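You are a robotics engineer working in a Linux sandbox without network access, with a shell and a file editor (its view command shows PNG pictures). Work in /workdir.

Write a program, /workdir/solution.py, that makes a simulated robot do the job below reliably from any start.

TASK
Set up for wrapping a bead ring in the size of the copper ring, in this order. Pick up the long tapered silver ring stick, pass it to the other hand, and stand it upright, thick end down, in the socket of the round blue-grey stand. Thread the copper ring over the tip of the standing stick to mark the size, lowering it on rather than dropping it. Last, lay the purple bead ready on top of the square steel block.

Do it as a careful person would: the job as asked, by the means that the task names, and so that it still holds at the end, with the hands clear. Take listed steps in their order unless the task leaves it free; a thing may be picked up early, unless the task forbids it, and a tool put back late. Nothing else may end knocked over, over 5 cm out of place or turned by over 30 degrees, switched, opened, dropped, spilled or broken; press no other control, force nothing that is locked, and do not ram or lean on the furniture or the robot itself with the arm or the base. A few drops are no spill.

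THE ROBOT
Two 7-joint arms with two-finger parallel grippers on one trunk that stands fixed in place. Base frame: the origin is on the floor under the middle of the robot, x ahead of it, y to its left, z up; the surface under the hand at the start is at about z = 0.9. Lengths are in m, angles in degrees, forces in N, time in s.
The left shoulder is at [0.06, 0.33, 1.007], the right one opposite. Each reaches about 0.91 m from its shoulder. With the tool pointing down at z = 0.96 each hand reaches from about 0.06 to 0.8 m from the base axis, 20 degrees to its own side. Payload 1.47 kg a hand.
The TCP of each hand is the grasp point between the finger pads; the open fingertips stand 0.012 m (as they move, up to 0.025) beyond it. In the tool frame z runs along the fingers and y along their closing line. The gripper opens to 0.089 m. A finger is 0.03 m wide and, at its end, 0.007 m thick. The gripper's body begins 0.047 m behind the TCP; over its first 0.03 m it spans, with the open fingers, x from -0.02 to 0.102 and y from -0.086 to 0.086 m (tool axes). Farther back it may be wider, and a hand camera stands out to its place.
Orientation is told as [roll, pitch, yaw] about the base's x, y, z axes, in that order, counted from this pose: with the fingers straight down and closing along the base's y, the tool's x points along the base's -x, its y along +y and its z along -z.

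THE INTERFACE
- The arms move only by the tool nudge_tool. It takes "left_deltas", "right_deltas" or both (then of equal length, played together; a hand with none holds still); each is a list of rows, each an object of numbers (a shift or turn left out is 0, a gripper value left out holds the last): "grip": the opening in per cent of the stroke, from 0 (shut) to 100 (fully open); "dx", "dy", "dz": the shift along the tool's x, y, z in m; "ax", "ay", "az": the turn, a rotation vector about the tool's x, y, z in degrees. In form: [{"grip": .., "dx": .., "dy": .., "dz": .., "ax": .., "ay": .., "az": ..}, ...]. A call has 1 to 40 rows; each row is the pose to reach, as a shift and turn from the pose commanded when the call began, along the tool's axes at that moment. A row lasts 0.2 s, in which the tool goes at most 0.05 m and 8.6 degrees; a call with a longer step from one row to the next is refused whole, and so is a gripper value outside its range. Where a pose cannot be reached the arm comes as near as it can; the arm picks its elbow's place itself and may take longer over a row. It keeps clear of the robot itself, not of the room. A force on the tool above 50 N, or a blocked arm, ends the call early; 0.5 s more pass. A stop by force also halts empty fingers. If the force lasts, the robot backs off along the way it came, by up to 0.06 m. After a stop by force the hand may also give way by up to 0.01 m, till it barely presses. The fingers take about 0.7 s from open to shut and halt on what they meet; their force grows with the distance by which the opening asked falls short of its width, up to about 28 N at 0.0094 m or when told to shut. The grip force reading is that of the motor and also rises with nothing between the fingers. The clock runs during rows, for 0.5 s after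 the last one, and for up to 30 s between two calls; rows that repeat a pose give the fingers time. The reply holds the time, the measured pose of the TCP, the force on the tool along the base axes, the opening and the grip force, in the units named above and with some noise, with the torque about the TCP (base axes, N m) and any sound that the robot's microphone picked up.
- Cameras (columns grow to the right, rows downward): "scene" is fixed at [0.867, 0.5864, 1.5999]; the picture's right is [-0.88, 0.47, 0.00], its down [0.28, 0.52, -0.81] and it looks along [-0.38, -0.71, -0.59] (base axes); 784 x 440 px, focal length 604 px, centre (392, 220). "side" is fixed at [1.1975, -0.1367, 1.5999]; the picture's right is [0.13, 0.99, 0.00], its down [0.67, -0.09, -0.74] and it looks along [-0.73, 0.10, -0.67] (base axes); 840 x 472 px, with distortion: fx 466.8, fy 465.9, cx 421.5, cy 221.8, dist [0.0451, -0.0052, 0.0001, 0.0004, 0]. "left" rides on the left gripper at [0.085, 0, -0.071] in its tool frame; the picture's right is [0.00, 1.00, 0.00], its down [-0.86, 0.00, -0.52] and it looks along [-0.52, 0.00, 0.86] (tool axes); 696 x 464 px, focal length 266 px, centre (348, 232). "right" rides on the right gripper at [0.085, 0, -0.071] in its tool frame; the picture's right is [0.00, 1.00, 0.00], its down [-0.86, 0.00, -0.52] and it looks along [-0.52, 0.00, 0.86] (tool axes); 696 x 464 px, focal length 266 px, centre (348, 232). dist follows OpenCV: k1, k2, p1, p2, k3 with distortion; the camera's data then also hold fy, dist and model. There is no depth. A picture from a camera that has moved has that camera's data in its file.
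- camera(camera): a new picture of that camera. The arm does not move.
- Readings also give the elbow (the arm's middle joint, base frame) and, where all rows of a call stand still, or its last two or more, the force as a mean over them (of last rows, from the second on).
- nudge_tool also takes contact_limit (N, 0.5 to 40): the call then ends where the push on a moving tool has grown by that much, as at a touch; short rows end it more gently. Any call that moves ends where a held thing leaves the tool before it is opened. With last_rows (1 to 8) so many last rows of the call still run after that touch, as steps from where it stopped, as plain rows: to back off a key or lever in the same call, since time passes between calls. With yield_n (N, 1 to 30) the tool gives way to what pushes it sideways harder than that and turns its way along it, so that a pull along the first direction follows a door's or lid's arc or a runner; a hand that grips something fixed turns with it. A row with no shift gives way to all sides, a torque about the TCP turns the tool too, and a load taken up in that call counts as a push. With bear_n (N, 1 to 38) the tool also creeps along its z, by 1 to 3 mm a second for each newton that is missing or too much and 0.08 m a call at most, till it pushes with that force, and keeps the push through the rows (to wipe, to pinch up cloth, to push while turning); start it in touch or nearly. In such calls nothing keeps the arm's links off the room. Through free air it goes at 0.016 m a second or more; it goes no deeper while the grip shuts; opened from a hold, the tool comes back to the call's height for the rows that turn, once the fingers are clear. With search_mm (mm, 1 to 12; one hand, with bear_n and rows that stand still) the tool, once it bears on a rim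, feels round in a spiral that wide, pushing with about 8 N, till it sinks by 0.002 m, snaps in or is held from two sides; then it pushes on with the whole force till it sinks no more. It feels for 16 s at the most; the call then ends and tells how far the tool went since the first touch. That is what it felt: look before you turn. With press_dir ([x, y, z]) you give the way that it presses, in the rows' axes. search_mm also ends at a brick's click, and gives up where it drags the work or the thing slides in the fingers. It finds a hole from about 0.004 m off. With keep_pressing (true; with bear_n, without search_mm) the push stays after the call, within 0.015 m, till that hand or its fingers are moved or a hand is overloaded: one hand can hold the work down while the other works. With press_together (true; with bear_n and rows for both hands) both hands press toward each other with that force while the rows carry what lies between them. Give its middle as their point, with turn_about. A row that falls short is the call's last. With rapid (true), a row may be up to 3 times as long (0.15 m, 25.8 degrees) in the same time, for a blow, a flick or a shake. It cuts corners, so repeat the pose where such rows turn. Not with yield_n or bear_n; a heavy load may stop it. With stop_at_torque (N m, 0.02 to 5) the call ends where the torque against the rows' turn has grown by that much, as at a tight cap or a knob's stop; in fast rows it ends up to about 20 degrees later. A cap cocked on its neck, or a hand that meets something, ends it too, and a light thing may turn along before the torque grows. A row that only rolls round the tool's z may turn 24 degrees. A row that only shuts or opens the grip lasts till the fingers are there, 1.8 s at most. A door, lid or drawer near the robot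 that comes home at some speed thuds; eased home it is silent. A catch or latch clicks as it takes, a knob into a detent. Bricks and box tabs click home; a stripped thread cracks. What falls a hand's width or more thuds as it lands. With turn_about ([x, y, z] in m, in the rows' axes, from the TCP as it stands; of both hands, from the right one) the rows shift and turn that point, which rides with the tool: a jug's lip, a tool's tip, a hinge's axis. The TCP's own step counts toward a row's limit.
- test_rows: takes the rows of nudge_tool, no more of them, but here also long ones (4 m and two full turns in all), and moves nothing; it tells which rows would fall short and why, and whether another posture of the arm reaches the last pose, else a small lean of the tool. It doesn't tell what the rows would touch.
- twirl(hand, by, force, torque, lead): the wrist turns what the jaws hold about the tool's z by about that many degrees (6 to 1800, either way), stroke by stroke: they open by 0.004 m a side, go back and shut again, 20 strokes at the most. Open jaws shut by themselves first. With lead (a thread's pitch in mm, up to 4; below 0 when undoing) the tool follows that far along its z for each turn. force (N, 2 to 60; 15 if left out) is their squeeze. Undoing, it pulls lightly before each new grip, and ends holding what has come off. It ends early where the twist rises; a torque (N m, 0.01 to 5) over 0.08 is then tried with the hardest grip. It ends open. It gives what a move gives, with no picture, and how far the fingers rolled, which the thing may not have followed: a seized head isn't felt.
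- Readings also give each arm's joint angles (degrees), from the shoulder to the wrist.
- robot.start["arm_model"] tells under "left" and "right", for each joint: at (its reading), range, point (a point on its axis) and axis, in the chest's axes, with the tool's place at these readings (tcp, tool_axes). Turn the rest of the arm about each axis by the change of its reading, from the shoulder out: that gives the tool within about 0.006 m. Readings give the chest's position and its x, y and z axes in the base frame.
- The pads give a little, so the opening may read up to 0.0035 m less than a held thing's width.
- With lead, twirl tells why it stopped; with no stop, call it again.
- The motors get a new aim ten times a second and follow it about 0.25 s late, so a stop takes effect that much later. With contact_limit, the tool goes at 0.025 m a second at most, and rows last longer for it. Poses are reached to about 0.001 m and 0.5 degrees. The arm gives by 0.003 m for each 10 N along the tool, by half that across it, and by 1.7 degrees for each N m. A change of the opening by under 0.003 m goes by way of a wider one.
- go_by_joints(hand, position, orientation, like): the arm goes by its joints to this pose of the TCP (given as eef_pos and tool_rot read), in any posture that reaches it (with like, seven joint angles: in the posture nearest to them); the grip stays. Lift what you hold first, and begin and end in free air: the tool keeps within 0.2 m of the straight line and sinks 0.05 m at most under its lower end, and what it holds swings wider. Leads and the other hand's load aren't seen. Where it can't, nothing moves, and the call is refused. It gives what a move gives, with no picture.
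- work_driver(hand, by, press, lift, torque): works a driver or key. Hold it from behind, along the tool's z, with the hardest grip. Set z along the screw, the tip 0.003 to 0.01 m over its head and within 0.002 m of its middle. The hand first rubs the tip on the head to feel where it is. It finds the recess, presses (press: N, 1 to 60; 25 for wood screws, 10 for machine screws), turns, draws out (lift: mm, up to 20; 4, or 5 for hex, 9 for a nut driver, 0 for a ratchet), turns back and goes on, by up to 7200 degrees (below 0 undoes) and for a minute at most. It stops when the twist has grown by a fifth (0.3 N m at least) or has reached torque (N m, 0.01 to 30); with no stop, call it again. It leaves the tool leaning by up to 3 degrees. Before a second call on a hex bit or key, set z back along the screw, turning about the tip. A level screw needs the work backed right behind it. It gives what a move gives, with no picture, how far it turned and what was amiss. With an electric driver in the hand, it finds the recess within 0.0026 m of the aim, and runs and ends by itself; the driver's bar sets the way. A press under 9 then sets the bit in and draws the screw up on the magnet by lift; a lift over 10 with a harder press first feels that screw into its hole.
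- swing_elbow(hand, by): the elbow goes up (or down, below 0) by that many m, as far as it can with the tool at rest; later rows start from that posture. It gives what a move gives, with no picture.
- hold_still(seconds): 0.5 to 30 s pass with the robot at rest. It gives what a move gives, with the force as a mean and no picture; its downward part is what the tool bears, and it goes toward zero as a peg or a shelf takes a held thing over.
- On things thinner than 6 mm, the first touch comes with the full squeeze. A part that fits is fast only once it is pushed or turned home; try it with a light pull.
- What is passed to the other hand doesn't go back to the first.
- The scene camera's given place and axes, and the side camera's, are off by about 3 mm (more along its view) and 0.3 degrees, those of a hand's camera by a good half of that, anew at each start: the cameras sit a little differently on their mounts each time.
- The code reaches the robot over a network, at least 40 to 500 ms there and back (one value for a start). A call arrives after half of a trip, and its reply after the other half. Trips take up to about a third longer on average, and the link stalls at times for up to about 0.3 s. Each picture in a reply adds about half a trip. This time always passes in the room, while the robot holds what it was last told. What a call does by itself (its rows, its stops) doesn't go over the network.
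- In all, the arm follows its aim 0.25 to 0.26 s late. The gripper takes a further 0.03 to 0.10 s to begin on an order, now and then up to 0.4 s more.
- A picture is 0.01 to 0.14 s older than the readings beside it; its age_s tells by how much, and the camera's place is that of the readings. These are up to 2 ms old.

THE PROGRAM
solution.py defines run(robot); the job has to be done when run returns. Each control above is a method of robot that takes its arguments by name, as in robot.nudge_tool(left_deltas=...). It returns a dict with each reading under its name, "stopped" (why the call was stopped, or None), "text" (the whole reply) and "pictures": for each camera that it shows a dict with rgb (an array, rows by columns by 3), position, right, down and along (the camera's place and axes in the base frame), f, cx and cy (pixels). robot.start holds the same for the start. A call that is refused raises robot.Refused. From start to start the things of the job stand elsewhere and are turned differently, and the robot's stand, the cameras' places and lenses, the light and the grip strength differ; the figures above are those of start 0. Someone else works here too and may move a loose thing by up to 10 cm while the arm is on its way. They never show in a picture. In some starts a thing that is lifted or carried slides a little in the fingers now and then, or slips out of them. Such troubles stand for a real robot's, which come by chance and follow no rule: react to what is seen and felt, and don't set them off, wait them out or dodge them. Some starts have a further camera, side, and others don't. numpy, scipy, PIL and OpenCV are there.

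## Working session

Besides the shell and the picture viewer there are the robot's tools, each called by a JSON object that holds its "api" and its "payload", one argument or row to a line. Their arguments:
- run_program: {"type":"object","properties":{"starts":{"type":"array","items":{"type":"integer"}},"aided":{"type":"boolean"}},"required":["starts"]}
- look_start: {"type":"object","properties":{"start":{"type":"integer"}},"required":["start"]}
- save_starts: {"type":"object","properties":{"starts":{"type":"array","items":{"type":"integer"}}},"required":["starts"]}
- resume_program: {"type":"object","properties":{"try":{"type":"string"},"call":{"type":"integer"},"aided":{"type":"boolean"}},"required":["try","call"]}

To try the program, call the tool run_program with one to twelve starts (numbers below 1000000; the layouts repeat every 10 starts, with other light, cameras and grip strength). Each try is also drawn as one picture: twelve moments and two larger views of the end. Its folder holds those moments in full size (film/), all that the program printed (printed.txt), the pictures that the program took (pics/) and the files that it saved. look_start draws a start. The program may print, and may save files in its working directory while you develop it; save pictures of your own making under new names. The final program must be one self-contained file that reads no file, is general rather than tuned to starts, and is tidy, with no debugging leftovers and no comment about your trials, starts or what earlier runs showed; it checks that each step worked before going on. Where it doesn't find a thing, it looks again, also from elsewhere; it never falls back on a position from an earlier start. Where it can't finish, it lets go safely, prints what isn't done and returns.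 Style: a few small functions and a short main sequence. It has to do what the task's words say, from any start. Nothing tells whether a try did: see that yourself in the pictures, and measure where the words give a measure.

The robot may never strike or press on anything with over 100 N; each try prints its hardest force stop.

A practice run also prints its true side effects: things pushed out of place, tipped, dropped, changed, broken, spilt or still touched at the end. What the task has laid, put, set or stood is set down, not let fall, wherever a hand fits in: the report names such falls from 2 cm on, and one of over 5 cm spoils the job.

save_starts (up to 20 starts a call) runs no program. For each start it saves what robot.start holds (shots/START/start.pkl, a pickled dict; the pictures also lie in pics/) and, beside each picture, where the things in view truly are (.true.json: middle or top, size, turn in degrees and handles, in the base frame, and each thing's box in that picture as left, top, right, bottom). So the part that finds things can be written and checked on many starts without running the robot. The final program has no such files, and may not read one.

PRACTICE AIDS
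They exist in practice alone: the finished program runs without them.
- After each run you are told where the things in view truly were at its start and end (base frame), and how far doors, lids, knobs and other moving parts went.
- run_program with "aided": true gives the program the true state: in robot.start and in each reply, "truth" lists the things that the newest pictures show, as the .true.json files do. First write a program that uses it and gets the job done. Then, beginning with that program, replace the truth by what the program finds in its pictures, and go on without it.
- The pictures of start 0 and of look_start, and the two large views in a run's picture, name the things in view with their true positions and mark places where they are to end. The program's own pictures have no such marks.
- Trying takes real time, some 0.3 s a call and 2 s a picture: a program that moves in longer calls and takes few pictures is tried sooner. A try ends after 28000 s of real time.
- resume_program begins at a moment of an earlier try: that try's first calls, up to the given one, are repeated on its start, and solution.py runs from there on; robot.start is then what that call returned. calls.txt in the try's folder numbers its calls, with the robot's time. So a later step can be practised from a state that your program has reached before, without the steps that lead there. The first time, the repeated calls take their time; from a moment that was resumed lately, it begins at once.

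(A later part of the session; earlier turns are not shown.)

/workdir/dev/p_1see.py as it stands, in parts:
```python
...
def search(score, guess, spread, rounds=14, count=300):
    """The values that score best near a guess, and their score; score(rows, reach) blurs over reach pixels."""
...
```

```bash
cd /workdir/runs; cat > ../dev/lg <<'E'
#!/bin/sh
# lg run from to : compact log between call numbers
python3 - "$@" <<'P'
import sys,re,glob
f=glob.glob(f'/workdir/runs/{sys.argv[1]}/log.txt')[0]; a,b=int(sys.argv[2]),int(sys.argv[3]); n=0; full=len(sys.argv)>4
for l in open(f):
    m=re.match(r'  (\d+) ',l)
    if m: n=int(m[1])
    if a<=n<=b and (full or not re.search(r'go_by|camera|  plan',l)):
        l=l.rstrip().replace('the force on the tool changed by as much as was asked','TOUCH'); l=re.sub(r'; the comm.*','',l); l=re.sub(r' +',' ',l)
        if not full: l=re.sub(r' q \[[^\]]*\]','',l)
        print(l[:260])
P
E
chmod +x ../dev/lg; ../dev/lg 012_start10 50 160; echo; ../dev/lg 012_start13 55 70;  ../dev/lg 012_start13 170 180 f; echo; ../dev/lg 012_start11 104 110 f
```

```text
FIT insert_stick.upright stand_score q 0.43 origin [0.3496 0.0803 0.8998] d [-0.4 -1.7 -0.2] axis [-0. -0. 1.] was [0. 0. 1.] mid ([0.35, 0.08, 0.93], -90.0, 0)
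FIT insert_stick.held stick_score q 1.04 origin [0.3493 0.0822 0.9901] d [-0.8 -0.1 -0.1] axis [ 0.011 -0.001 1. ] was [ 0.002 -0.003 1. ] mid [0.351 0.0821 1.1351] ([0.351, 0.082, 1.135], -82.0, 1)
 56 nudge l t131.1 [0.3477, 0.0838, 1.0548] [0.5, -60.2, -75.6] F [0.06, 0.16, -2.44] w 0.0248
FIT insert_stick.upright stand_score q 0.48 origin [0.3498 0.0803 0.8998] d [ 0.2 -0. -0.2] axis [-0. 0.001 1. ] was [0. 0. 1.] mid ([0.35, 0.08, 0.93], -90.0, 0)
FIT insert_stick.held stick_score q 1.13 origin [0.3483 0.0801 0.9678] d [ 0.1 -0.2 -0.1] axis [0.004 0.008 1. ] was [0.004 0.006 1. ] mid [0.3488 0.0812 1.1127] ([0.349, 0.081, 1.113], -82.0, 0)
 59 nudge l t137.7 [0.3493, 0.0833, 1.0553] [1.8, -59.8, -76.7] F [-0.01, -0.17, -2.55] w 0.0248
 60 nudge l t138.9 [0.3492, 0.0824, 1.0549] [1.7, -59.8, -76.6] F [-0.17, 0.09, -3.04] w 0.0248
 61 nudge l t141.1 [0.3491, 0.0836, 1.0472] [1.9, -59.8, -76.8] F [-0.1, -0.7, 0.7] w 0.0248 stopped in row 8 (left hand): TOUCH
 62 nudge l t147.5 [0.3501, 0.0861, 1.0208] [-2.9, -59.0, -75.2] F [0.67, 0.54, 1.35] w 0.0248 stopped in row 10 (left hand): it sank and bears again, or is held from two sides
 63 nudge l t149.1 [0.3482, 0.083, 1.078] [-2.9, -59.0, -75.0] F [-0.2, 0.04, -2.17] w 0.0248
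SETBACK the stick did not go into the socket
Setback: the stick did not go into the socket.
SETBACK the right arm has no room or reach
MATCH stand q 0.89 [0.349 0.08 0.9 ] -1.0 5
FIT insert_stick.upright stand_score q 0.39 origin [0.349 0.0805 0.9002] d [0. 0.5 0.2] axis [-0.001 0.001 1. ] was [0. 0. 1.] mid ([0.35, 0.08, 0.93], -90.0, 0)
FIT insert_stick.held stick_score q 1.12 origin [0.3505 0.0767 0.9902] d [ 2. -3.2 0.3] axis [-0.025 0.045 0.999] was [0.003 0.002 1. ] mid [0.3469 0.0832 1.135 ] ([0.347, 0.084, 1.135], -85.0, 3)
 88 nudge l t208.6 [0.3486, 0.0828, 1.0548] [-0.3, -57.1, -77.0] F [0.1, 0.18, -2.88] w 0.0248
FIT insert_stick.upright stand_score q 0.48 origin [0.3494 0.0802 0.9 ] d [ 0.4 -0.3 -0. ] axis [0. 0.001 1. ] was [0. 0. 1.] mid ([0.35, 0.08, 0.93], -90.0, 0)
FIT insert_stick.held stick_score q 1.04 origin [0.3496 0.0798 0.9676] d [ 0.1 -0.5 -0.2] axis [-0.008 0.004 1. ] was [-0.006 -0.001 1. ] mid [0.3484 0.0805 1.1126] ([0.348, 0.081, 1.113], -85.0, 1)
 91 nudge l t218.0 [0.3495, 0.0827, 1.0556] [-1.1, -56.5, -76.4] F [-0.17, 0.41, -2.77] w 0.0248
 92 nudge l t219.2 [0.3495, 0.0827, 1.0557] [-1.0, -56.5, -76.4] F [-0.07, 0.03, -2.16] w 0.0248
 93 nudge l t222.2 [0.3489, 0.0825, 1.0418] [-1.1, -56.5, -76.4] F [-0.03, -0.26, -2.34] w 0.0248
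 94 nudge l t224.6 [0.3489, 0.0825, 1.0079] [-1.1, -56.5, -76.4] F [0.12, 0.09, -2.42] w 0.0248
 95 nudge l t226.8 [0.3493, 0.0829, 0.9993] [-1.1, -56.5, -76.4] F [-0.1, 0.3, 0.1] w 0.0248 stopped in row 8 (left hand): TOUCH
 96 nudge l t228.4 [0.3493, 0.0829, 0.9993] [-1.1, -56.5, -76.4] F [0.1, -0.11, -0.05] w 0.0607
 97 nudge l t230.2 [0.3367, 0.1404, 1.037] [-1.1, -56.5, -76.4] F [-0.11, 0.05, -0.21] w 0.0607
FIT stick_stands.upright stick_score q 0.88 origin [0.3489 0.0801 0.9123] d [-0.5 -0. 0.3] axis [0.006 0.001 1. ] was [0. 0. 1.] mid [0.3497 0.0802 1.0572] ([0.35, 0.081, 1.057], -85.0, 0)
 108 nudge l t263.4 [0.2001, 0.6201, 1.2498] [-0.1, 0.2, 90.1] F [0.0, 0.01, 0.05] w 0.0402
MATCH copper ring q 0.72 [0.3618 0.1624 0.9 ] -1.0 1
 112 nudge l t271.8 [0.3635, 0.1685, 0.9883] [0.1, -44.1, -109.8] F [-0.18, 0.07, 0.19] w 0.0402
 113 nudge l t274.8 [0.3642, 0.1685, 0.9365] [-0.1, -43.7, -109.7] F [-0.01, 0.13, 0.28] w 0.0402
 114 nudge l t277.3 [0.3642, 0.1693, 0.9277] [-0.1, -43.7, -109.7] F [-0.3, 0.3, 0.3] w 0.0402 stopped in row 9 (left hand): TOUCH
 115 nudge l t278.5 [0.3643, 0.1693, 0.9289] [-0.1, -43.7, -109.7] F [-0.2, -0.07, 0.07] w 0.0402
 116 nudge l t279.9 [0.3643, 0.1693, 0.9288] [-0.1, -43.7, -109.7] F [0.06, -0.02, -0.09] w 0.0228
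 117 nudge l t281.5 [0.3641, 0.1694, 0.9882] [-0.1, -43.7, -109.7] F [0.03, -0.1, -0.13] w 0.0228
FIT thread_ring.upright stick_score q 1.14 origin [0.3487 0.0824 0.9133] d [-0.8 2.2 1.3] axis [ 0.003 -0.003 1. ] was [0. 0. 1.] mid [0.3491 0.0819 1.0583] ([0.35, 0.081, 1.057], -85.0, 0)
FIT thread_ring.held ring_score q 0.52 origin [0.3501 0.081 1.2272] d [ 0.2 -0.4 0.1] axis [-0.004 0.006 1. ] was [-0.005 -0.001 1. ] mid ([0.35, 0.081, 1.227], -97.0, 0)
 124 nudge l t302.1 [0.3491, 0.088, 1.2403] [-0.5, -43.2, -94.3] F [0.24, 0.26, -0.23] w 0.0228
 125 nudge l t303.3 [0.3501, 0.0891, 1.2405] [-0.5, -43.2, -94.3] F [-0.27, -0.23, -0.26] w 0.0228
 126 nudge l t306.7 [0.3503, 0.0891, 1.2241] [-0.5, -43.2, -94.3] F [0.01, 0.0, -0.16] w 0.0228
 127 nudge l t312.6 [0.3497, 0.0888, 1.1004] [-0.5, -43.2, -94.3] F [0.15, -0.36, -0.22] w 0.0228
 128 nudge l t314.7 [0.3502, 0.0885, 1.0942] [-0.5, -43.2, -94.3] F [-0.2, 0.6, 0.7] w 0.0228 stopped in row 7 (left hand): TOUCH
 129 nudge l t316.3 [0.3502, 0.0884, 1.0942] [-0.5, -43.2, -94.3] F [-0.25, 0.01, -0.1] w 0.0494
 130 nudge l t318.3 [0.3545, 0.1363, 1.1448] [-0.5, -43.2, -94.3] F [-0.21, 0.26, 0.01] w 0.0494
FIT ring_is_on ring_score q 0.42 origin [0.3492 0.0791 1.0675] d [-0.2 -1.1 1.2] axis [ 0.008 -0.013 1. ] was [0. 0. 1.] mid ([0.35, 0.08, 1.068], -97.0, 1)
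 137 nudge l t336.7 [0.2002, 0.6208, 1.2496] [0.1, 0.1, -30.1] F [0.0, 0.04, -0.11] w 0.0316
MATCH purple bead q 0.84 [ 0.205 -0.2135 0.9 ] 30.0 1
 141 nudge l t343.6 [0.2061, -0.2133, 0.9852] [0.0, 0.1, 165.0] F [0.22, -0.13, 0.0] w 0.0316
 142 nudge l t346.8 [0.2054, -0.2133, 0.9329] [0.0, 0.1, 165.0] F [-0.05, -0.27, -0.28] w 0.0316
 143 nudge l t349.1 [0.2048, -0.2133, 0.9249] [0.0, 0.1, 165.0] F [0.1, 0.1, 0.4] w 0.0316 stopped in row 8 (left hand): TOUCH
 144 nudge l t350.3 [0.2047, -0.2134, 0.9249] [0.0, 0.1, 165.0] F [-0.07, -0.08, 0.41] w 0.0316
 145 nudge l t351.9 [0.2047, -0.2135, 0.9253] [0.0, 0.1, 165.0] F [0.02, -0.08, 0.3] w 0.0139
 146 nudge l t353.7 [0.2057, -0.2145, 0.9863] [0.0, 0.1, 165.0] F [-0.28, -0.08, 0.33] w 0.0139
MATCH steel block q 0.93 [ 0.5868 -0.0022 0.9 ] 12.5 1
 150 nudge l t362.4 [0.5861, -0.0015, 0.983] [0.1, 0.0, 164.9] F [-0.08, -0.11, -0.06] w 0.0139
 151 nudge l t364.6 [0.5863, -0.0023, 0.9531] [0.1, 0.0, 164.9] F [0.13, 0.09, -0.06] w 0.0139
 152 nudge l t367.1 [0.586, -0.0023, 0.944] [0.1, 0.0, 164.9] F [-0.6, 0.1, -0.1] w 0.0139 stopped in row 9 (left hand): TOUCH
 153 nudge l t368.4 [0.586, -0.0022, 0.944] [0.1, 0.0, 164.9] F [-0.22, -0.1, -0.05] w 0.0299
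 154 nudge l t370.2 [0.5856, -0.0022, 1.0137] [0.1, 0.0, 164.9] F [0.24, 0.04, 0.31] w 0.0299
MATCH purple bead q 0.87 [ 0.5868 -0.0022 0.919 ] 37.5 1

FIT insert_stick.upright stand_score q 0.46 origin [0.3998 0.43 0.9002] d [ 1.8 -2. 0.2] axis [-0. 0. 1.] was [0. 0. 1.] mid ([0.4, 0.43, 0.93], -90.0, 0)
FIT insert_stick.held stick_score q 1.19 origin [0.396 0.4319 0.9888] d [-1.5 -0.4 -0.7] axis [0.022 0.008 1. ] was [-0.001 0. 1. ] mid [0.3991 0.4331 1.1338] ([0.399, 0.433, 1.134], -92.0, 1)
 58 nudge r t133.3 [0.4002, 0.4246, 1.0573] [-2.2, -60.2, 92.2] F [-0.31, 0.04, -2.23] w 0.0243
FIT insert_stick.upright stand_score q 0.47 origin [0.4001 0.4294 0.8997] d [ 0.3 -0.6 -0.3] axis [ 0. -0.001 1. ] was [0. 0. 1.] mid ([0.4, 0.43, 0.93], -90.0, 0)
FIT insert_stick.held stick_score q 0.83 origin [0.4004 0.4286 0.9586] d [ 0. -0. -9.6] axis [0.001 0.006 1. ] was [0.003 0.006 1. ] mid [0.4005 0.4294 1.1036] ([0.4, 0.429, 1.113], -92.0, 0)
 61 nudge r t139.9 [0.3991, 0.4247, 1.0667] [-2.2, -60.6, 92.2] F [0.28, 0.07, -2.59] w 0.0243
 62 nudge r t141.1 [0.4002, 0.4241, 1.0676] [-2.2, -60.6, 92.2] F [0.16, 0.19, -2.41] w 0.0243
 63 nudge r t144.1 [0.4008, 0.4264, 1.0533] [-2.2, -60.6, 92.1] F [0.1, 0.14, -2.2] w 0.0243
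 64 nudge r t145.3 [0.4005, 0.4265, 1.0491] [-2.5, -60.9, 92.4] F [-0.5, -0.2, 0.2] w 0.0243 stopped in row 1 (right hand): TOUCH
 65 nudge r t162.3 [0.4113, 0.4236, 1.0501] [-3.4, -61.2, 93.3] F [-0.11, 0.53, 3.48] w 0.0241 ['the right tool went since the first touch: [0.0109, -0.0027, 0.0009]']
 66 nudge r t163.9 [0.3991, 0.4252, 1.0847] [-2.8, -60.7, 92.9] F [-0.11, -0.07, -2.46] w 0.0241
SETBACK the stick did not go into the socket
Setback: the stick did not go into the socket.
 170 nudge l t420.8 [0.4801, 0.3701, 0.928] [0.2, -43.8, 139.5] F [-0.5, -0.7, 0.6] w 0.04 q [ 6 22 2 98 -22 98 -28] stopped in row 9 (left hand): TOUCH
 171 nudge l t422.7 [0.4808, 0.3691, 0.929] [0.2, -43.8, 139.5] F [0.12, 0.06, -0.1] w 0.04 q [ 6 22 2 98 -22 99 -28]
 172 nudge l t424.1 [0.4808, 0.3691, 0.9289] [0.2, -43.8, 139.5] F [0.22, 0.17, 0.2] w 0.0224 q [ 6 22 2 98 -22 98 -28]
 173 nudge l t425.6 [0.4823, 0.3695, 0.9884] [0.2, -43.8, 139.5] F [-0.19, -0.16, 0.29] w 0.0224 q [ 7 20 2 91 -23 107 -31]
 plan left go thread_ring cost 0.5 2.3s
 174 go_by l t431.2 [0.3673, 0.3707, 1.3004] [0.0, -43.7, 124.5] F [0.0, 0.9, -0.1] w 0.0224 q [ 14 3 6 63 -43 143 -63]
 175 go_by l t432.2 [0.4058, 0.4232, 1.2529] [0.2, -43.7, 124.5] F [0.2, 0.5, -0.4] w 0.0224 q [ 8 2 2 74 -40 130 -64]
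 plan right <lambda> watch cost inf 0.3s
 plan right go watch cost inf 0.3s
SETBACK the right arm has no room or reach
Setback: the right arm has no room or reach.
 plan left go park cost 0.2 0.9s
 176 go_by l t435.8 [0.4722, 0.2667, 1.2259] [-12.2, -34.8, 120.0] F [-0.6, -0.6, 0.0] w 0.0224 q [ 19 9 11 68 -36 123 -48]
 177 go_by l t436.9 [0.5042, 0.294, 1.026] [-0.1, -43.8, 124.6] F [0.9, -0.5, -0.5] w 0.0224 q [ 14 22 7 84 -28 111 -36]
 178 camera scene
 179 camera side
 plan right <lambda> watch cost inf 0.2s
 plan right go watch cost inf 0.2s
SETBACK the right arm has no room or reach
 plan right <lambda> watch cost 0.3 0.3s
 plan right go watch cost 0.3 0.2s
 180 go_by r t440.4 [0.6241, -0.2613, 1.1854] [0.0, 20.1, -180.0] F [-0.3, 0.5, -0.2] w 0.0596 q [ 26 5 -19 82 -1 73 7]

 104 go_by l t243.4 [0.4226, 0.3306, 1.2702] [-1.7, -30.1, 18.5] F [-0.3, 0.2, 0.2] w 0.05 q [ 48 -40 -20 107 -33 88 -138]
 105 go_by l t245.7 [0.2007, 0.6189, 1.2503] [-0.1, 0.0, 59.8] F [0.4, -0.3, -0.3] w 0.05 q [ 35 -46 -41 84 -37 128 -141]
 plan right go park cost 0.4 0.9s
 106 go_by r t249.0 [0.4035, -0.3906, 1.2118] [-9.3, 34.2, -87.8] F [-0.2, 0.6, 0.5] w 0.0602 q [ 6 -2 -35 82 27 124 -112]
 107 go_by r t250.7 [0.1998, -0.6193, 1.2495] [0.1, -0.1, -120.1] F [-0.5, 0.2, 0.3] w 0.0602 q [ -12 -25 -32 88 -15 113 -107]
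 plan left grasp_cost <lambda> cost inf 0.3s
 plan left grasp_cost <lambda> cost inf 0.3s
 plan right grasp_cost <lambda> cost 0.4 1.2s
 plan right grasp_cost <lambda> cost inf 0.3s
 108 nudge l t254.9 [0.2002, 0.6205, 1.2502] [-0.1, 0.0, 59.8] F [0.08, -0.02, -0.12] w 0.0319 q [ 35 -46 -42 84 -37 128 -142]
 plan left go hover cost inf 0.2s
SETBACK the left arm has no room or reach
Setback: the left arm has no room or reach.
 plan left <lambda> watch cost 0.6 0.2s
 plan right <lambda> watch cost 0.4 0.3s
 plan right go watch cost 0.4 0.3s
 109 go_by r t258.2 [0.5323, -0.4659, 1.17] [6.7, 5.9, -114.0] F [-0.7, 0.1, 1.0] w 0.0602 q [ 1 -1 -20 86 5 87 -84]
 110 go_by r t259.5 [0.6807, -0.1599, 1.0036] [-0.1, 19.6, -119.8] F [0.1, 0.2, 0.0] w 0.0602 q [ 22 24 -14 84 24 62 -60]
```

```bash
cd /workdir/dev; ls -la . ; cat build.sh; cat p_0head.py p_1see.py
```

```text
total 9636
drwxr-xr-x 3 agent agent    4096 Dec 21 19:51 .
drwxr-xr-x 7 agent agent    4096 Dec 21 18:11 ..
-rw-r--r-- 1 agent agent  873584 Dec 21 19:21 a.png
-rw-r--r-- 1 agent agent    1480 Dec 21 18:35 armmodel.py
-rw-r--r-- 1 agent agent 1573561 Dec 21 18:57 b.png
-rwxr-xr-x 1 agent agent     311 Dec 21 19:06 build.sh
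-rw-r--r-- 1 agent agent 2663049 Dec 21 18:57 c.png
-rw-r--r-- 1 agent agent    2160 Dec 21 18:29 cal.py
-rw-r--r-- 1 agent agent 2381976 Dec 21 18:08 d.png
-rw-r--r-- 1 agent agent  671560 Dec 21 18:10 g1.png
-rw-r--r-- 1 agent agent  724934 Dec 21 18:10 g5.png
-rw-r--r-- 1 agent agent  780267 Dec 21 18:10 g8.png
-rw-r--r-- 1 agent agent    1048 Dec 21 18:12 geo.py
-rw-r--r-- 1 agent agent    1919 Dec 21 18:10 kin.py
-rwxr-xr-x 1 agent agent     590 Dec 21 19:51 lg
-rw-r--r-- 1 agent agent     463 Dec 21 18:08 mont.py
-rw-r--r-- 1 agent agent    1487 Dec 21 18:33 off.py
-rw-r--r-- 1 agent agent    2362 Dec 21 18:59 off2.py
-rw-r--r-- 1 agent agent    1642 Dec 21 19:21 off3.py
drwxr-xr-x 2 agent agent    4096 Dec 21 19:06 old
-rw-r--r-- 1 agent agent    1277 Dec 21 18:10 p1.py
-rw-r--r-- 1 agent agent    3000 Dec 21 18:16 p2.py
-rw-r--r-- 1 agent agent    1348 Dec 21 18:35 p3.py
-rw-r--r-- 1 agent agent    2868 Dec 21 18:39 p4.py
-rw-r--r-- 1 agent agent    2279 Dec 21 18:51 p5.py
-rw-r--r-- 1 agent agent    1430 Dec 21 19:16 p6.py
-rw-r--r-- 1 agent agent    2686 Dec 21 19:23 p_0head.py
-rw-r--r-- 1 agent agent    8665 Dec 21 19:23 p_1see.py
-rw-r--r-- 1 agent agent    6767 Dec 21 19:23 p_1top.py
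-rw-r--r-- 1 agent agent   14477 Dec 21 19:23 p_2arm.py
-rw-r--r-- 1 agent agent    5815 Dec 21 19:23 p_3bench.py
-rw-r--r-- 1 agent agent   11804 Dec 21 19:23 p_4job.py
-rw-r--r-- 1 agent agent    2397 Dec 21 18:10 probe_lib.py
-rw-r--r-- 1 agent agent    1592 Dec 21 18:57 q_see.py
-rw-r--r-- 1 agent agent    2155 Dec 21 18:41 t_bench.py
-rw-r--r-- 1 agent agent    3865 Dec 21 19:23 t_debug.py
-rw-r--r-- 1 agent agent     421 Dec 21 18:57 v1.py
-rw-r--r-- 1 agent agent     738 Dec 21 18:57 v2.py
-rw-r--r-- 1 agent agent     589 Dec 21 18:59 v3.py
-rw-r--r-- 1 agent agent     256 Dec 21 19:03 v4.py
-rw-r--r-- 1 agent agent     248 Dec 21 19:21 v5.py
-rw-r--r-- 1 agent agent     404 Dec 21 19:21 v6.py
#!/bin/sh
cd /workdir/dev
if [ "$1" = final ]; then cat p_0head.py p_1see.py p_1top.py p_2arm.py p_3bench.py p_4job.py > ../solution.py
else cat p_0head.py p_1see.py p_1top.py p_2arm.py p_3bench.py p_4job.py t_debug.py > ../solution.py; fi
python3 -c "exec(open('../solution.py').read())"; wc -l ../solution.py
"""Stand the ring stick in its socket, thread the copper ring on it and lay the purple bead on the steel block."""
from contextlib import suppress
from dataclasses import dataclass
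from itertools import product

import cv2
import numpy as np
from scipy.spatial.transform import Rotation

# Sizes in m.  Places along the stick are counted from its thick end, its foot.
TABLE = 0.9
STICK_LENGTH, BAND_AT, THICK_R, TIP_R = 0.29, 0.069, 0.0125, 0.0055
STAND_R, STAND_FOOT, STAND_TOP, TUBE_R, SOCKET_R = 0.045, 0.012, 0.06, 0.02, 0.0135
RING_R, RING_BORE_R, RING_HEIGHT = 0.0115, 0.0098, 0.006
BEAD_LENGTH, BEAD_WIDTH, BEAD_HEIGHT = 0.015, 0.011, 0.006
BLOCK_SIDE, BLOCK_TOP = 0.062, 0.019
STROKE, FINGERTIP, FINGER_HALF_WIDTH = 0.089, 0.025, 0.015
TIP_HEIGHT = STAND_FOOT + STICK_LENGTH
SEAT_HEIGHT = STAND_FOOT + np.interp(RING_BORE_R, [TIP_R, THICK_R], [STICK_LENGTH, BAND_AT])    # where the ring comes to rest

PICK_AT, TAKE_AT, BALANCE_AT = 0.145, 0.085, 0.105    # grips on the stick: first hand, second hand, second hand from the table
RING_LEAN = 44                                        # at this lean the gripper's body passes beside the stick
HOVER, TRIES = 0.06, 5

# In tool axes: the hand camera's place, its right, down and viewing directions, and straight edges of an open finger.
CAMERA_AT = np.array([0.085, 0.0, -0.071])
CAMERA_AXES = np.array([[0.0, 1.0, 0.0], [-0.8559, 0.0, -0.5171], [-0.5171, 0.0, 0.8559]])
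FINGER_EDGES = np.array([[[0.016, 0.0071, 0.0007], [0.016, 0.0071, 0.0077]],
                         [[0.016, 0.006, 0.0092], [0.016, 0.003, 0.0092]],
                         [[0.01, 0.0, 0.0099], [-0.01, 0.0, 0.0099]],
                         [[-0.014, 0.0, 0.0047], [-0.014, 0.0, -0.0143]]])

UP = np.array([0.0, 0.0, 1.0])
FINGERS_DOWN = np.diag([-1.0, 1.0, -1.0])
WORK_MIDDLE, WORK_REACH = np.array([0.55, 0.0, TABLE]), (0.42, 0.68)    # the part of the table that the hands reach
RNG = np.random.default_rng(0)


class Setback(Exception):
    """A step has not worked and may be tried again."""


def unit(v):
    return v / np.linalg.norm(v, axis=-1, keepdims=True)


def level(azimuth):
    """Level unit vectors at these azimuths (degrees)."""
    a = np.radians(azimuth)
    return np.stack([np.cos(a), np.sin(a), np.zeros_like(a)], -1)


def azimuth_of(v):
    return np.degrees(np.arctan2(v[1], v[0]))


def tool_axes(azimuth, lean):
    """Tool axes with the fingers leaning toward azimuth and the camera under them; lean < 0 leans them the other way."""
    return Rotation.from_euler("yz", [-lean, azimuth], degrees=True).as_matrix() @ FINGERS_DOWN


def stick_radius(s):
    return np.interp(s, [BAND_AT, STICK_LENGTH], [THICK_R, TIP_R])


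# ---------------------------------------------------------------- pictures

class Picture:
    """A picture with its camera, for looking up what is seen at points of the base frame."""

    def __init__(self, data, robot_spheres):
        self.rgb = cv2.GaussianBlur(data["rgb"].astype(np.float32), (0, 0), 0.6)
        self.eye = np.array(data["position"], float)
        self.axes = unit(np.array([data["right"], data["down"], data["along"]], float))
        self.focal = np.array([data["f"], data.get("fy", data["f"])])
        self.centre = np.array([data["cx"], data["cy"]]) - 0.5
        self.k1, self.k2 = data.get("dist", (0.0, 0.0))[:2]
        self.free = self.not_hidden_by(*robot_spheres)
        red, green, blue = np.moveaxis(np.log(self.rgb + 12), -1, 0)
        tint = np.dstack([green, red - green, blue - green])
        wooden = (self.free > 0) & (red > green - 0.05) & (green > blue + 0.2)
        self.tint = tint - np.median(tint[wooden] if wooden.any() else tint[0], 0)    # lighter, redder, bluer than the table

    def not_hidden_by(self, centres, radii):
        """An image that is 0 where these spheres or a gripper's rim may be in view, and 1 elsewhere."""
        height, width = self.rgb.shape[:2]
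        xy = (np.dstack(np.meshgrid(np.arange(1.5, width, 4), np.arange(1.5, height, 4))) - self.centre) / self.focal
        rays = unit(np.dstack([xy, np.ones(xy.shape[:2])])) @ self.axes
        squares = np.sum((centres - self.eye) ** 2, 1) - radii ** 2
        hidden = np.any(rays @ (centres - self.eye)[squares > 0].T > np.sqrt(squares[squares > 0]), -1) | (xy[..., 1] > 0.71)
        return cv2.resize(cv2.erode(np.float32(~hidden), None), (width, height), interpolation=cv2.INTER_NEAREST)

    def pixels(self, points):
        seen = (points - self.eye) @ self.axes.T
        xy = seen[..., :2] / np.maximum(seen[..., 2:], 1e-3)
        r2 = np.minimum(np.sum(xy ** 2, -1, keepdims=True), 4.0)
        return xy * (1 + self.k1 * r2 + self.k2 * r2 ** 2) * self.focal + self.centre

    def sample(self, image, uv):
        """The image's values at these pixels; beyond its border they are 0."""
        flat = np.clip(uv, -9, 9999).reshape(-1, uv.shape[-2], 2).astype(np.float32)
        return cv2.remap(image, flat, None, cv2.INTER_LINEAR).reshape(uv.shape[:-1] + image.shape[2:])

    def across(self, image, curves, offsets):
        """The image's values at these offsets in pixels to the right of the curves (..., points, 3)."""
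        uv = self.pixels(curves)
        normal = unit(np.gradient(uv, axis=-2) + 1e-9)[..., ::-1] * [-1, 1]
        inside = np.all((uv > 3) & (uv < np.array(image.shape[1::-1]) - 4), -1)
        inside = inside[..., None] if image.ndim == 3 else inside
        return [self.sample(image, uv + offset * normal) * inside for offset in offsets]


def search(score, guess, spread, rounds=14, count=300):
    """The values that score best near a guess, and their score; score(rows, reach) blurs over reach pixels."""
    mean, cover = np.array(guess, float), np.diag(np.square(spread))
    for reach in np.linspace(2.5, 1.0, rounds):
        rows = RNG.multivariate_normal(mean, cover, count)
        best = rows[np.argsort(score(rows, reach))[-count // 8:]]
        mean, cover = best.mean(0), 0.75 * np.cov(best.T) + 0.25 * cover
    return mean, float(score(mean[None], 1.0)[0])


def circle(centres, radius, angles, u=level(0.0), v=level(90.0)):
    """Points at these angles (radians) on circles in the planes of u and v."""
    angles = angles[..., None]
    return centres[..., None, :] + radius * (np.cos(angles) * u[..., None, :] + np.sin(angles) * v[..., None, :])


def camera_shift(picture, R, width):
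    """How far a hand camera sits from its stated place, in tool axes, judged by where its open fingers appear."""
    edges = FINGER_EDGES + [0, width / 2, 0]
    edges = np.concatenate([edges, edges[:, ::-1] * [1, -1, 1]])
    curves = picture.eye + (np.linspace(edges[:, 0], edges[:, 1], 8, axis=1) - CAMERA_AT) @ R.T
    grey = picture.rgb.mean(-1)

    def score(shifts, reach):
        inside, outside = picture.across(grey, curves - (shifts @ R.T)[:, None, None], (-reach, reach))
        return np.mean(outside - inside, (1, 2))

    return search(score, np.zeros(3), [0.002] * 3)[0]


def facing(picture, origin, axis):
    """Unit vectors across each axis, toward the camera and to the side, and the camera's distance from the axis."""
    toward = picture.eye - origin
    toward -= axis * np.sum(toward * axis, -1, keepdims=True)
    return unit(toward), np.cross(axis, unit(toward)), np.linalg.norm(toward, axis=-1)


def stand_score(picture, foot, axis, reach):
    """How much darker a picture is inside the outlines of stands at these places: their foot, tube and socket."""
    u, v, distance = facing(picture, foot, axis)
    half, chamfer = np.linspace(-1.35, 1.35, 24), 0.0018
    arcs = [circle(foot + height * axis, radius, half + turn, u, v) for height, radius, turn in (
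        (chamfer, STAND_R, 0), (STAND_FOOT - chamfer, STAND_R, np.pi), (STAND_TOP, SOCKET_R, 0), (STAND_TOP, SOCKET_R, np.pi))]
    edges = circle(foot, TUBE_R, np.arccos(TUBE_R / np.maximum(distance, TUBE_R))[:, None] * [1, -1], u, v)
    rise = np.linspace(0.5, 0.95, 24)[:, None] * STAND_TOP * UP
    curves = np.stack(arcs + [edges[:, :1] + rise, edges[:, 1:] + rise[::-1]], 1)
    inside, outside = picture.across(np.sqrt(picture.rgb[..., 1]), curves, (-reach, reach))
    return np.mean(np.tanh((outside - inside) / 2), (1, 2))


def stick_score(picture, foot, axis, reach):
    """How well sticks with these feet and axes fit a picture: their sides, their ends and their black band."""
    u, v, distance = facing(picture, foot, axis)
    rim = lambda s, angles: circle(foot + s * axis, stick_radius(s), angles, u, v)
    front = np.linspace(-1.25, 1.25, 12)

    def outline(curves):
        inner, outer, beyond = picture.across(picture.rgb, curves, (-reach, reach, 3 * reach))
        step = lambda a, b: np.linalg.norm((a - b).reshape(len(foot), -1, 4, 3).mean(2), axis=-1)
        edge = step(inner, outer)
        return np.mean((edge - 0.7 * step(outer, beyond)) / (edge + 12), 1)

    s = np.linspace(0.002, STICK_LENGTH - 0.002, 64)[:, None]
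    lean = THICK_R / distance[:, None, None]
    middle = foot[:, None] + s * axis[:, None] + stick_radius(s) * lean * u[:, None]
    aside = stick_radius(s) * np.sqrt(1 - np.minimum(lean, 0.9) ** 2) * v[:, None]
    sides = outline(np.stack([middle + aside, (middle - aside)[:, ::-1]], 1))
    below, band, above = (picture.sample(picture.rgb, picture.pixels(rim(BAND_AT + d, front))).mean(-1)
                          for d in (-0.0045, 0, 0.0045))
    dark = np.mean((np.minimum(below, above) - band) / (np.minimum(below, above) + band + 30), 1)
    return 2 * sides + 0.7 * outline(rim(0.0, front)) + 0.3 * outline(rim(STICK_LENGTH, -front)) + dark


def ring_score(picture, centre, axis, reach):
    """How much redder a picture is inside the outlines of rings with these centres and axes than outside."""
    axis = axis * np.sign(np.sum((picture.eye - centre) * axis, -1, keepdims=True))
    u, v, _ = facing(picture, centre, axis)
    half, rise = np.linspace(-1.5, 1.5, 16), 0.4 * RING_HEIGHT * axis
    near, far = circle(centre - rise, RING_R, half, u, v), circle(centre + rise, RING_R, np.pi + half, u, v)
    curves = np.stack([near, np.linspace(near[:, -1], far[:, 0], 16, axis=1),
                       far, np.linspace(far[:, -1], near[:, 0], 16, axis=1)], 1)
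    inside, outside = np.clip(picture.across(picture.tint[..., 1].copy(), curves, (-reach, reach)), 0, 0.5)
    return np.mean(inside - outside, 2) @ [1.4, 0.6, 1.4, 0.6]


def fit_pose(match, pictures, origin, axis, pivot, spread):
    """The origin, axis and quality that match best near a guess.

    spread holds five vectors: how far the point at pivot on the axis may be off (along the axis first), and the axis.
    """
    spread = np.array(spread)

    def poses(rows):
        axes = unit(axis + rows[:, 3:] @ spread[3:])
        return origin + pivot * (axis - axes) + rows[:, :3] @ spread[:3], axes

    def score(rows, reach):
        return np.mean([match(picture, *poses(rows), reach) for picture in pictures], 0) - 0.003 * np.sum(rows ** 2, 1)

    def attempt():
        rows = search(score, np.zeros(5), np.ones(5), 10)[0] + np.linspace(-4, 4, 81)[:, None] * np.eye(5)[0]
        return search(score, rows[np.argmax(score(rows, 1.5))], [0.15, 0.4, 0.4, 0.4, 0.4], 12)

    best, quality = max((attempt() for _ in range(3)), key=lambda found: found[1])
    (origin,), (axis,) = poses(best[None])
    return origin, axis, quality
```

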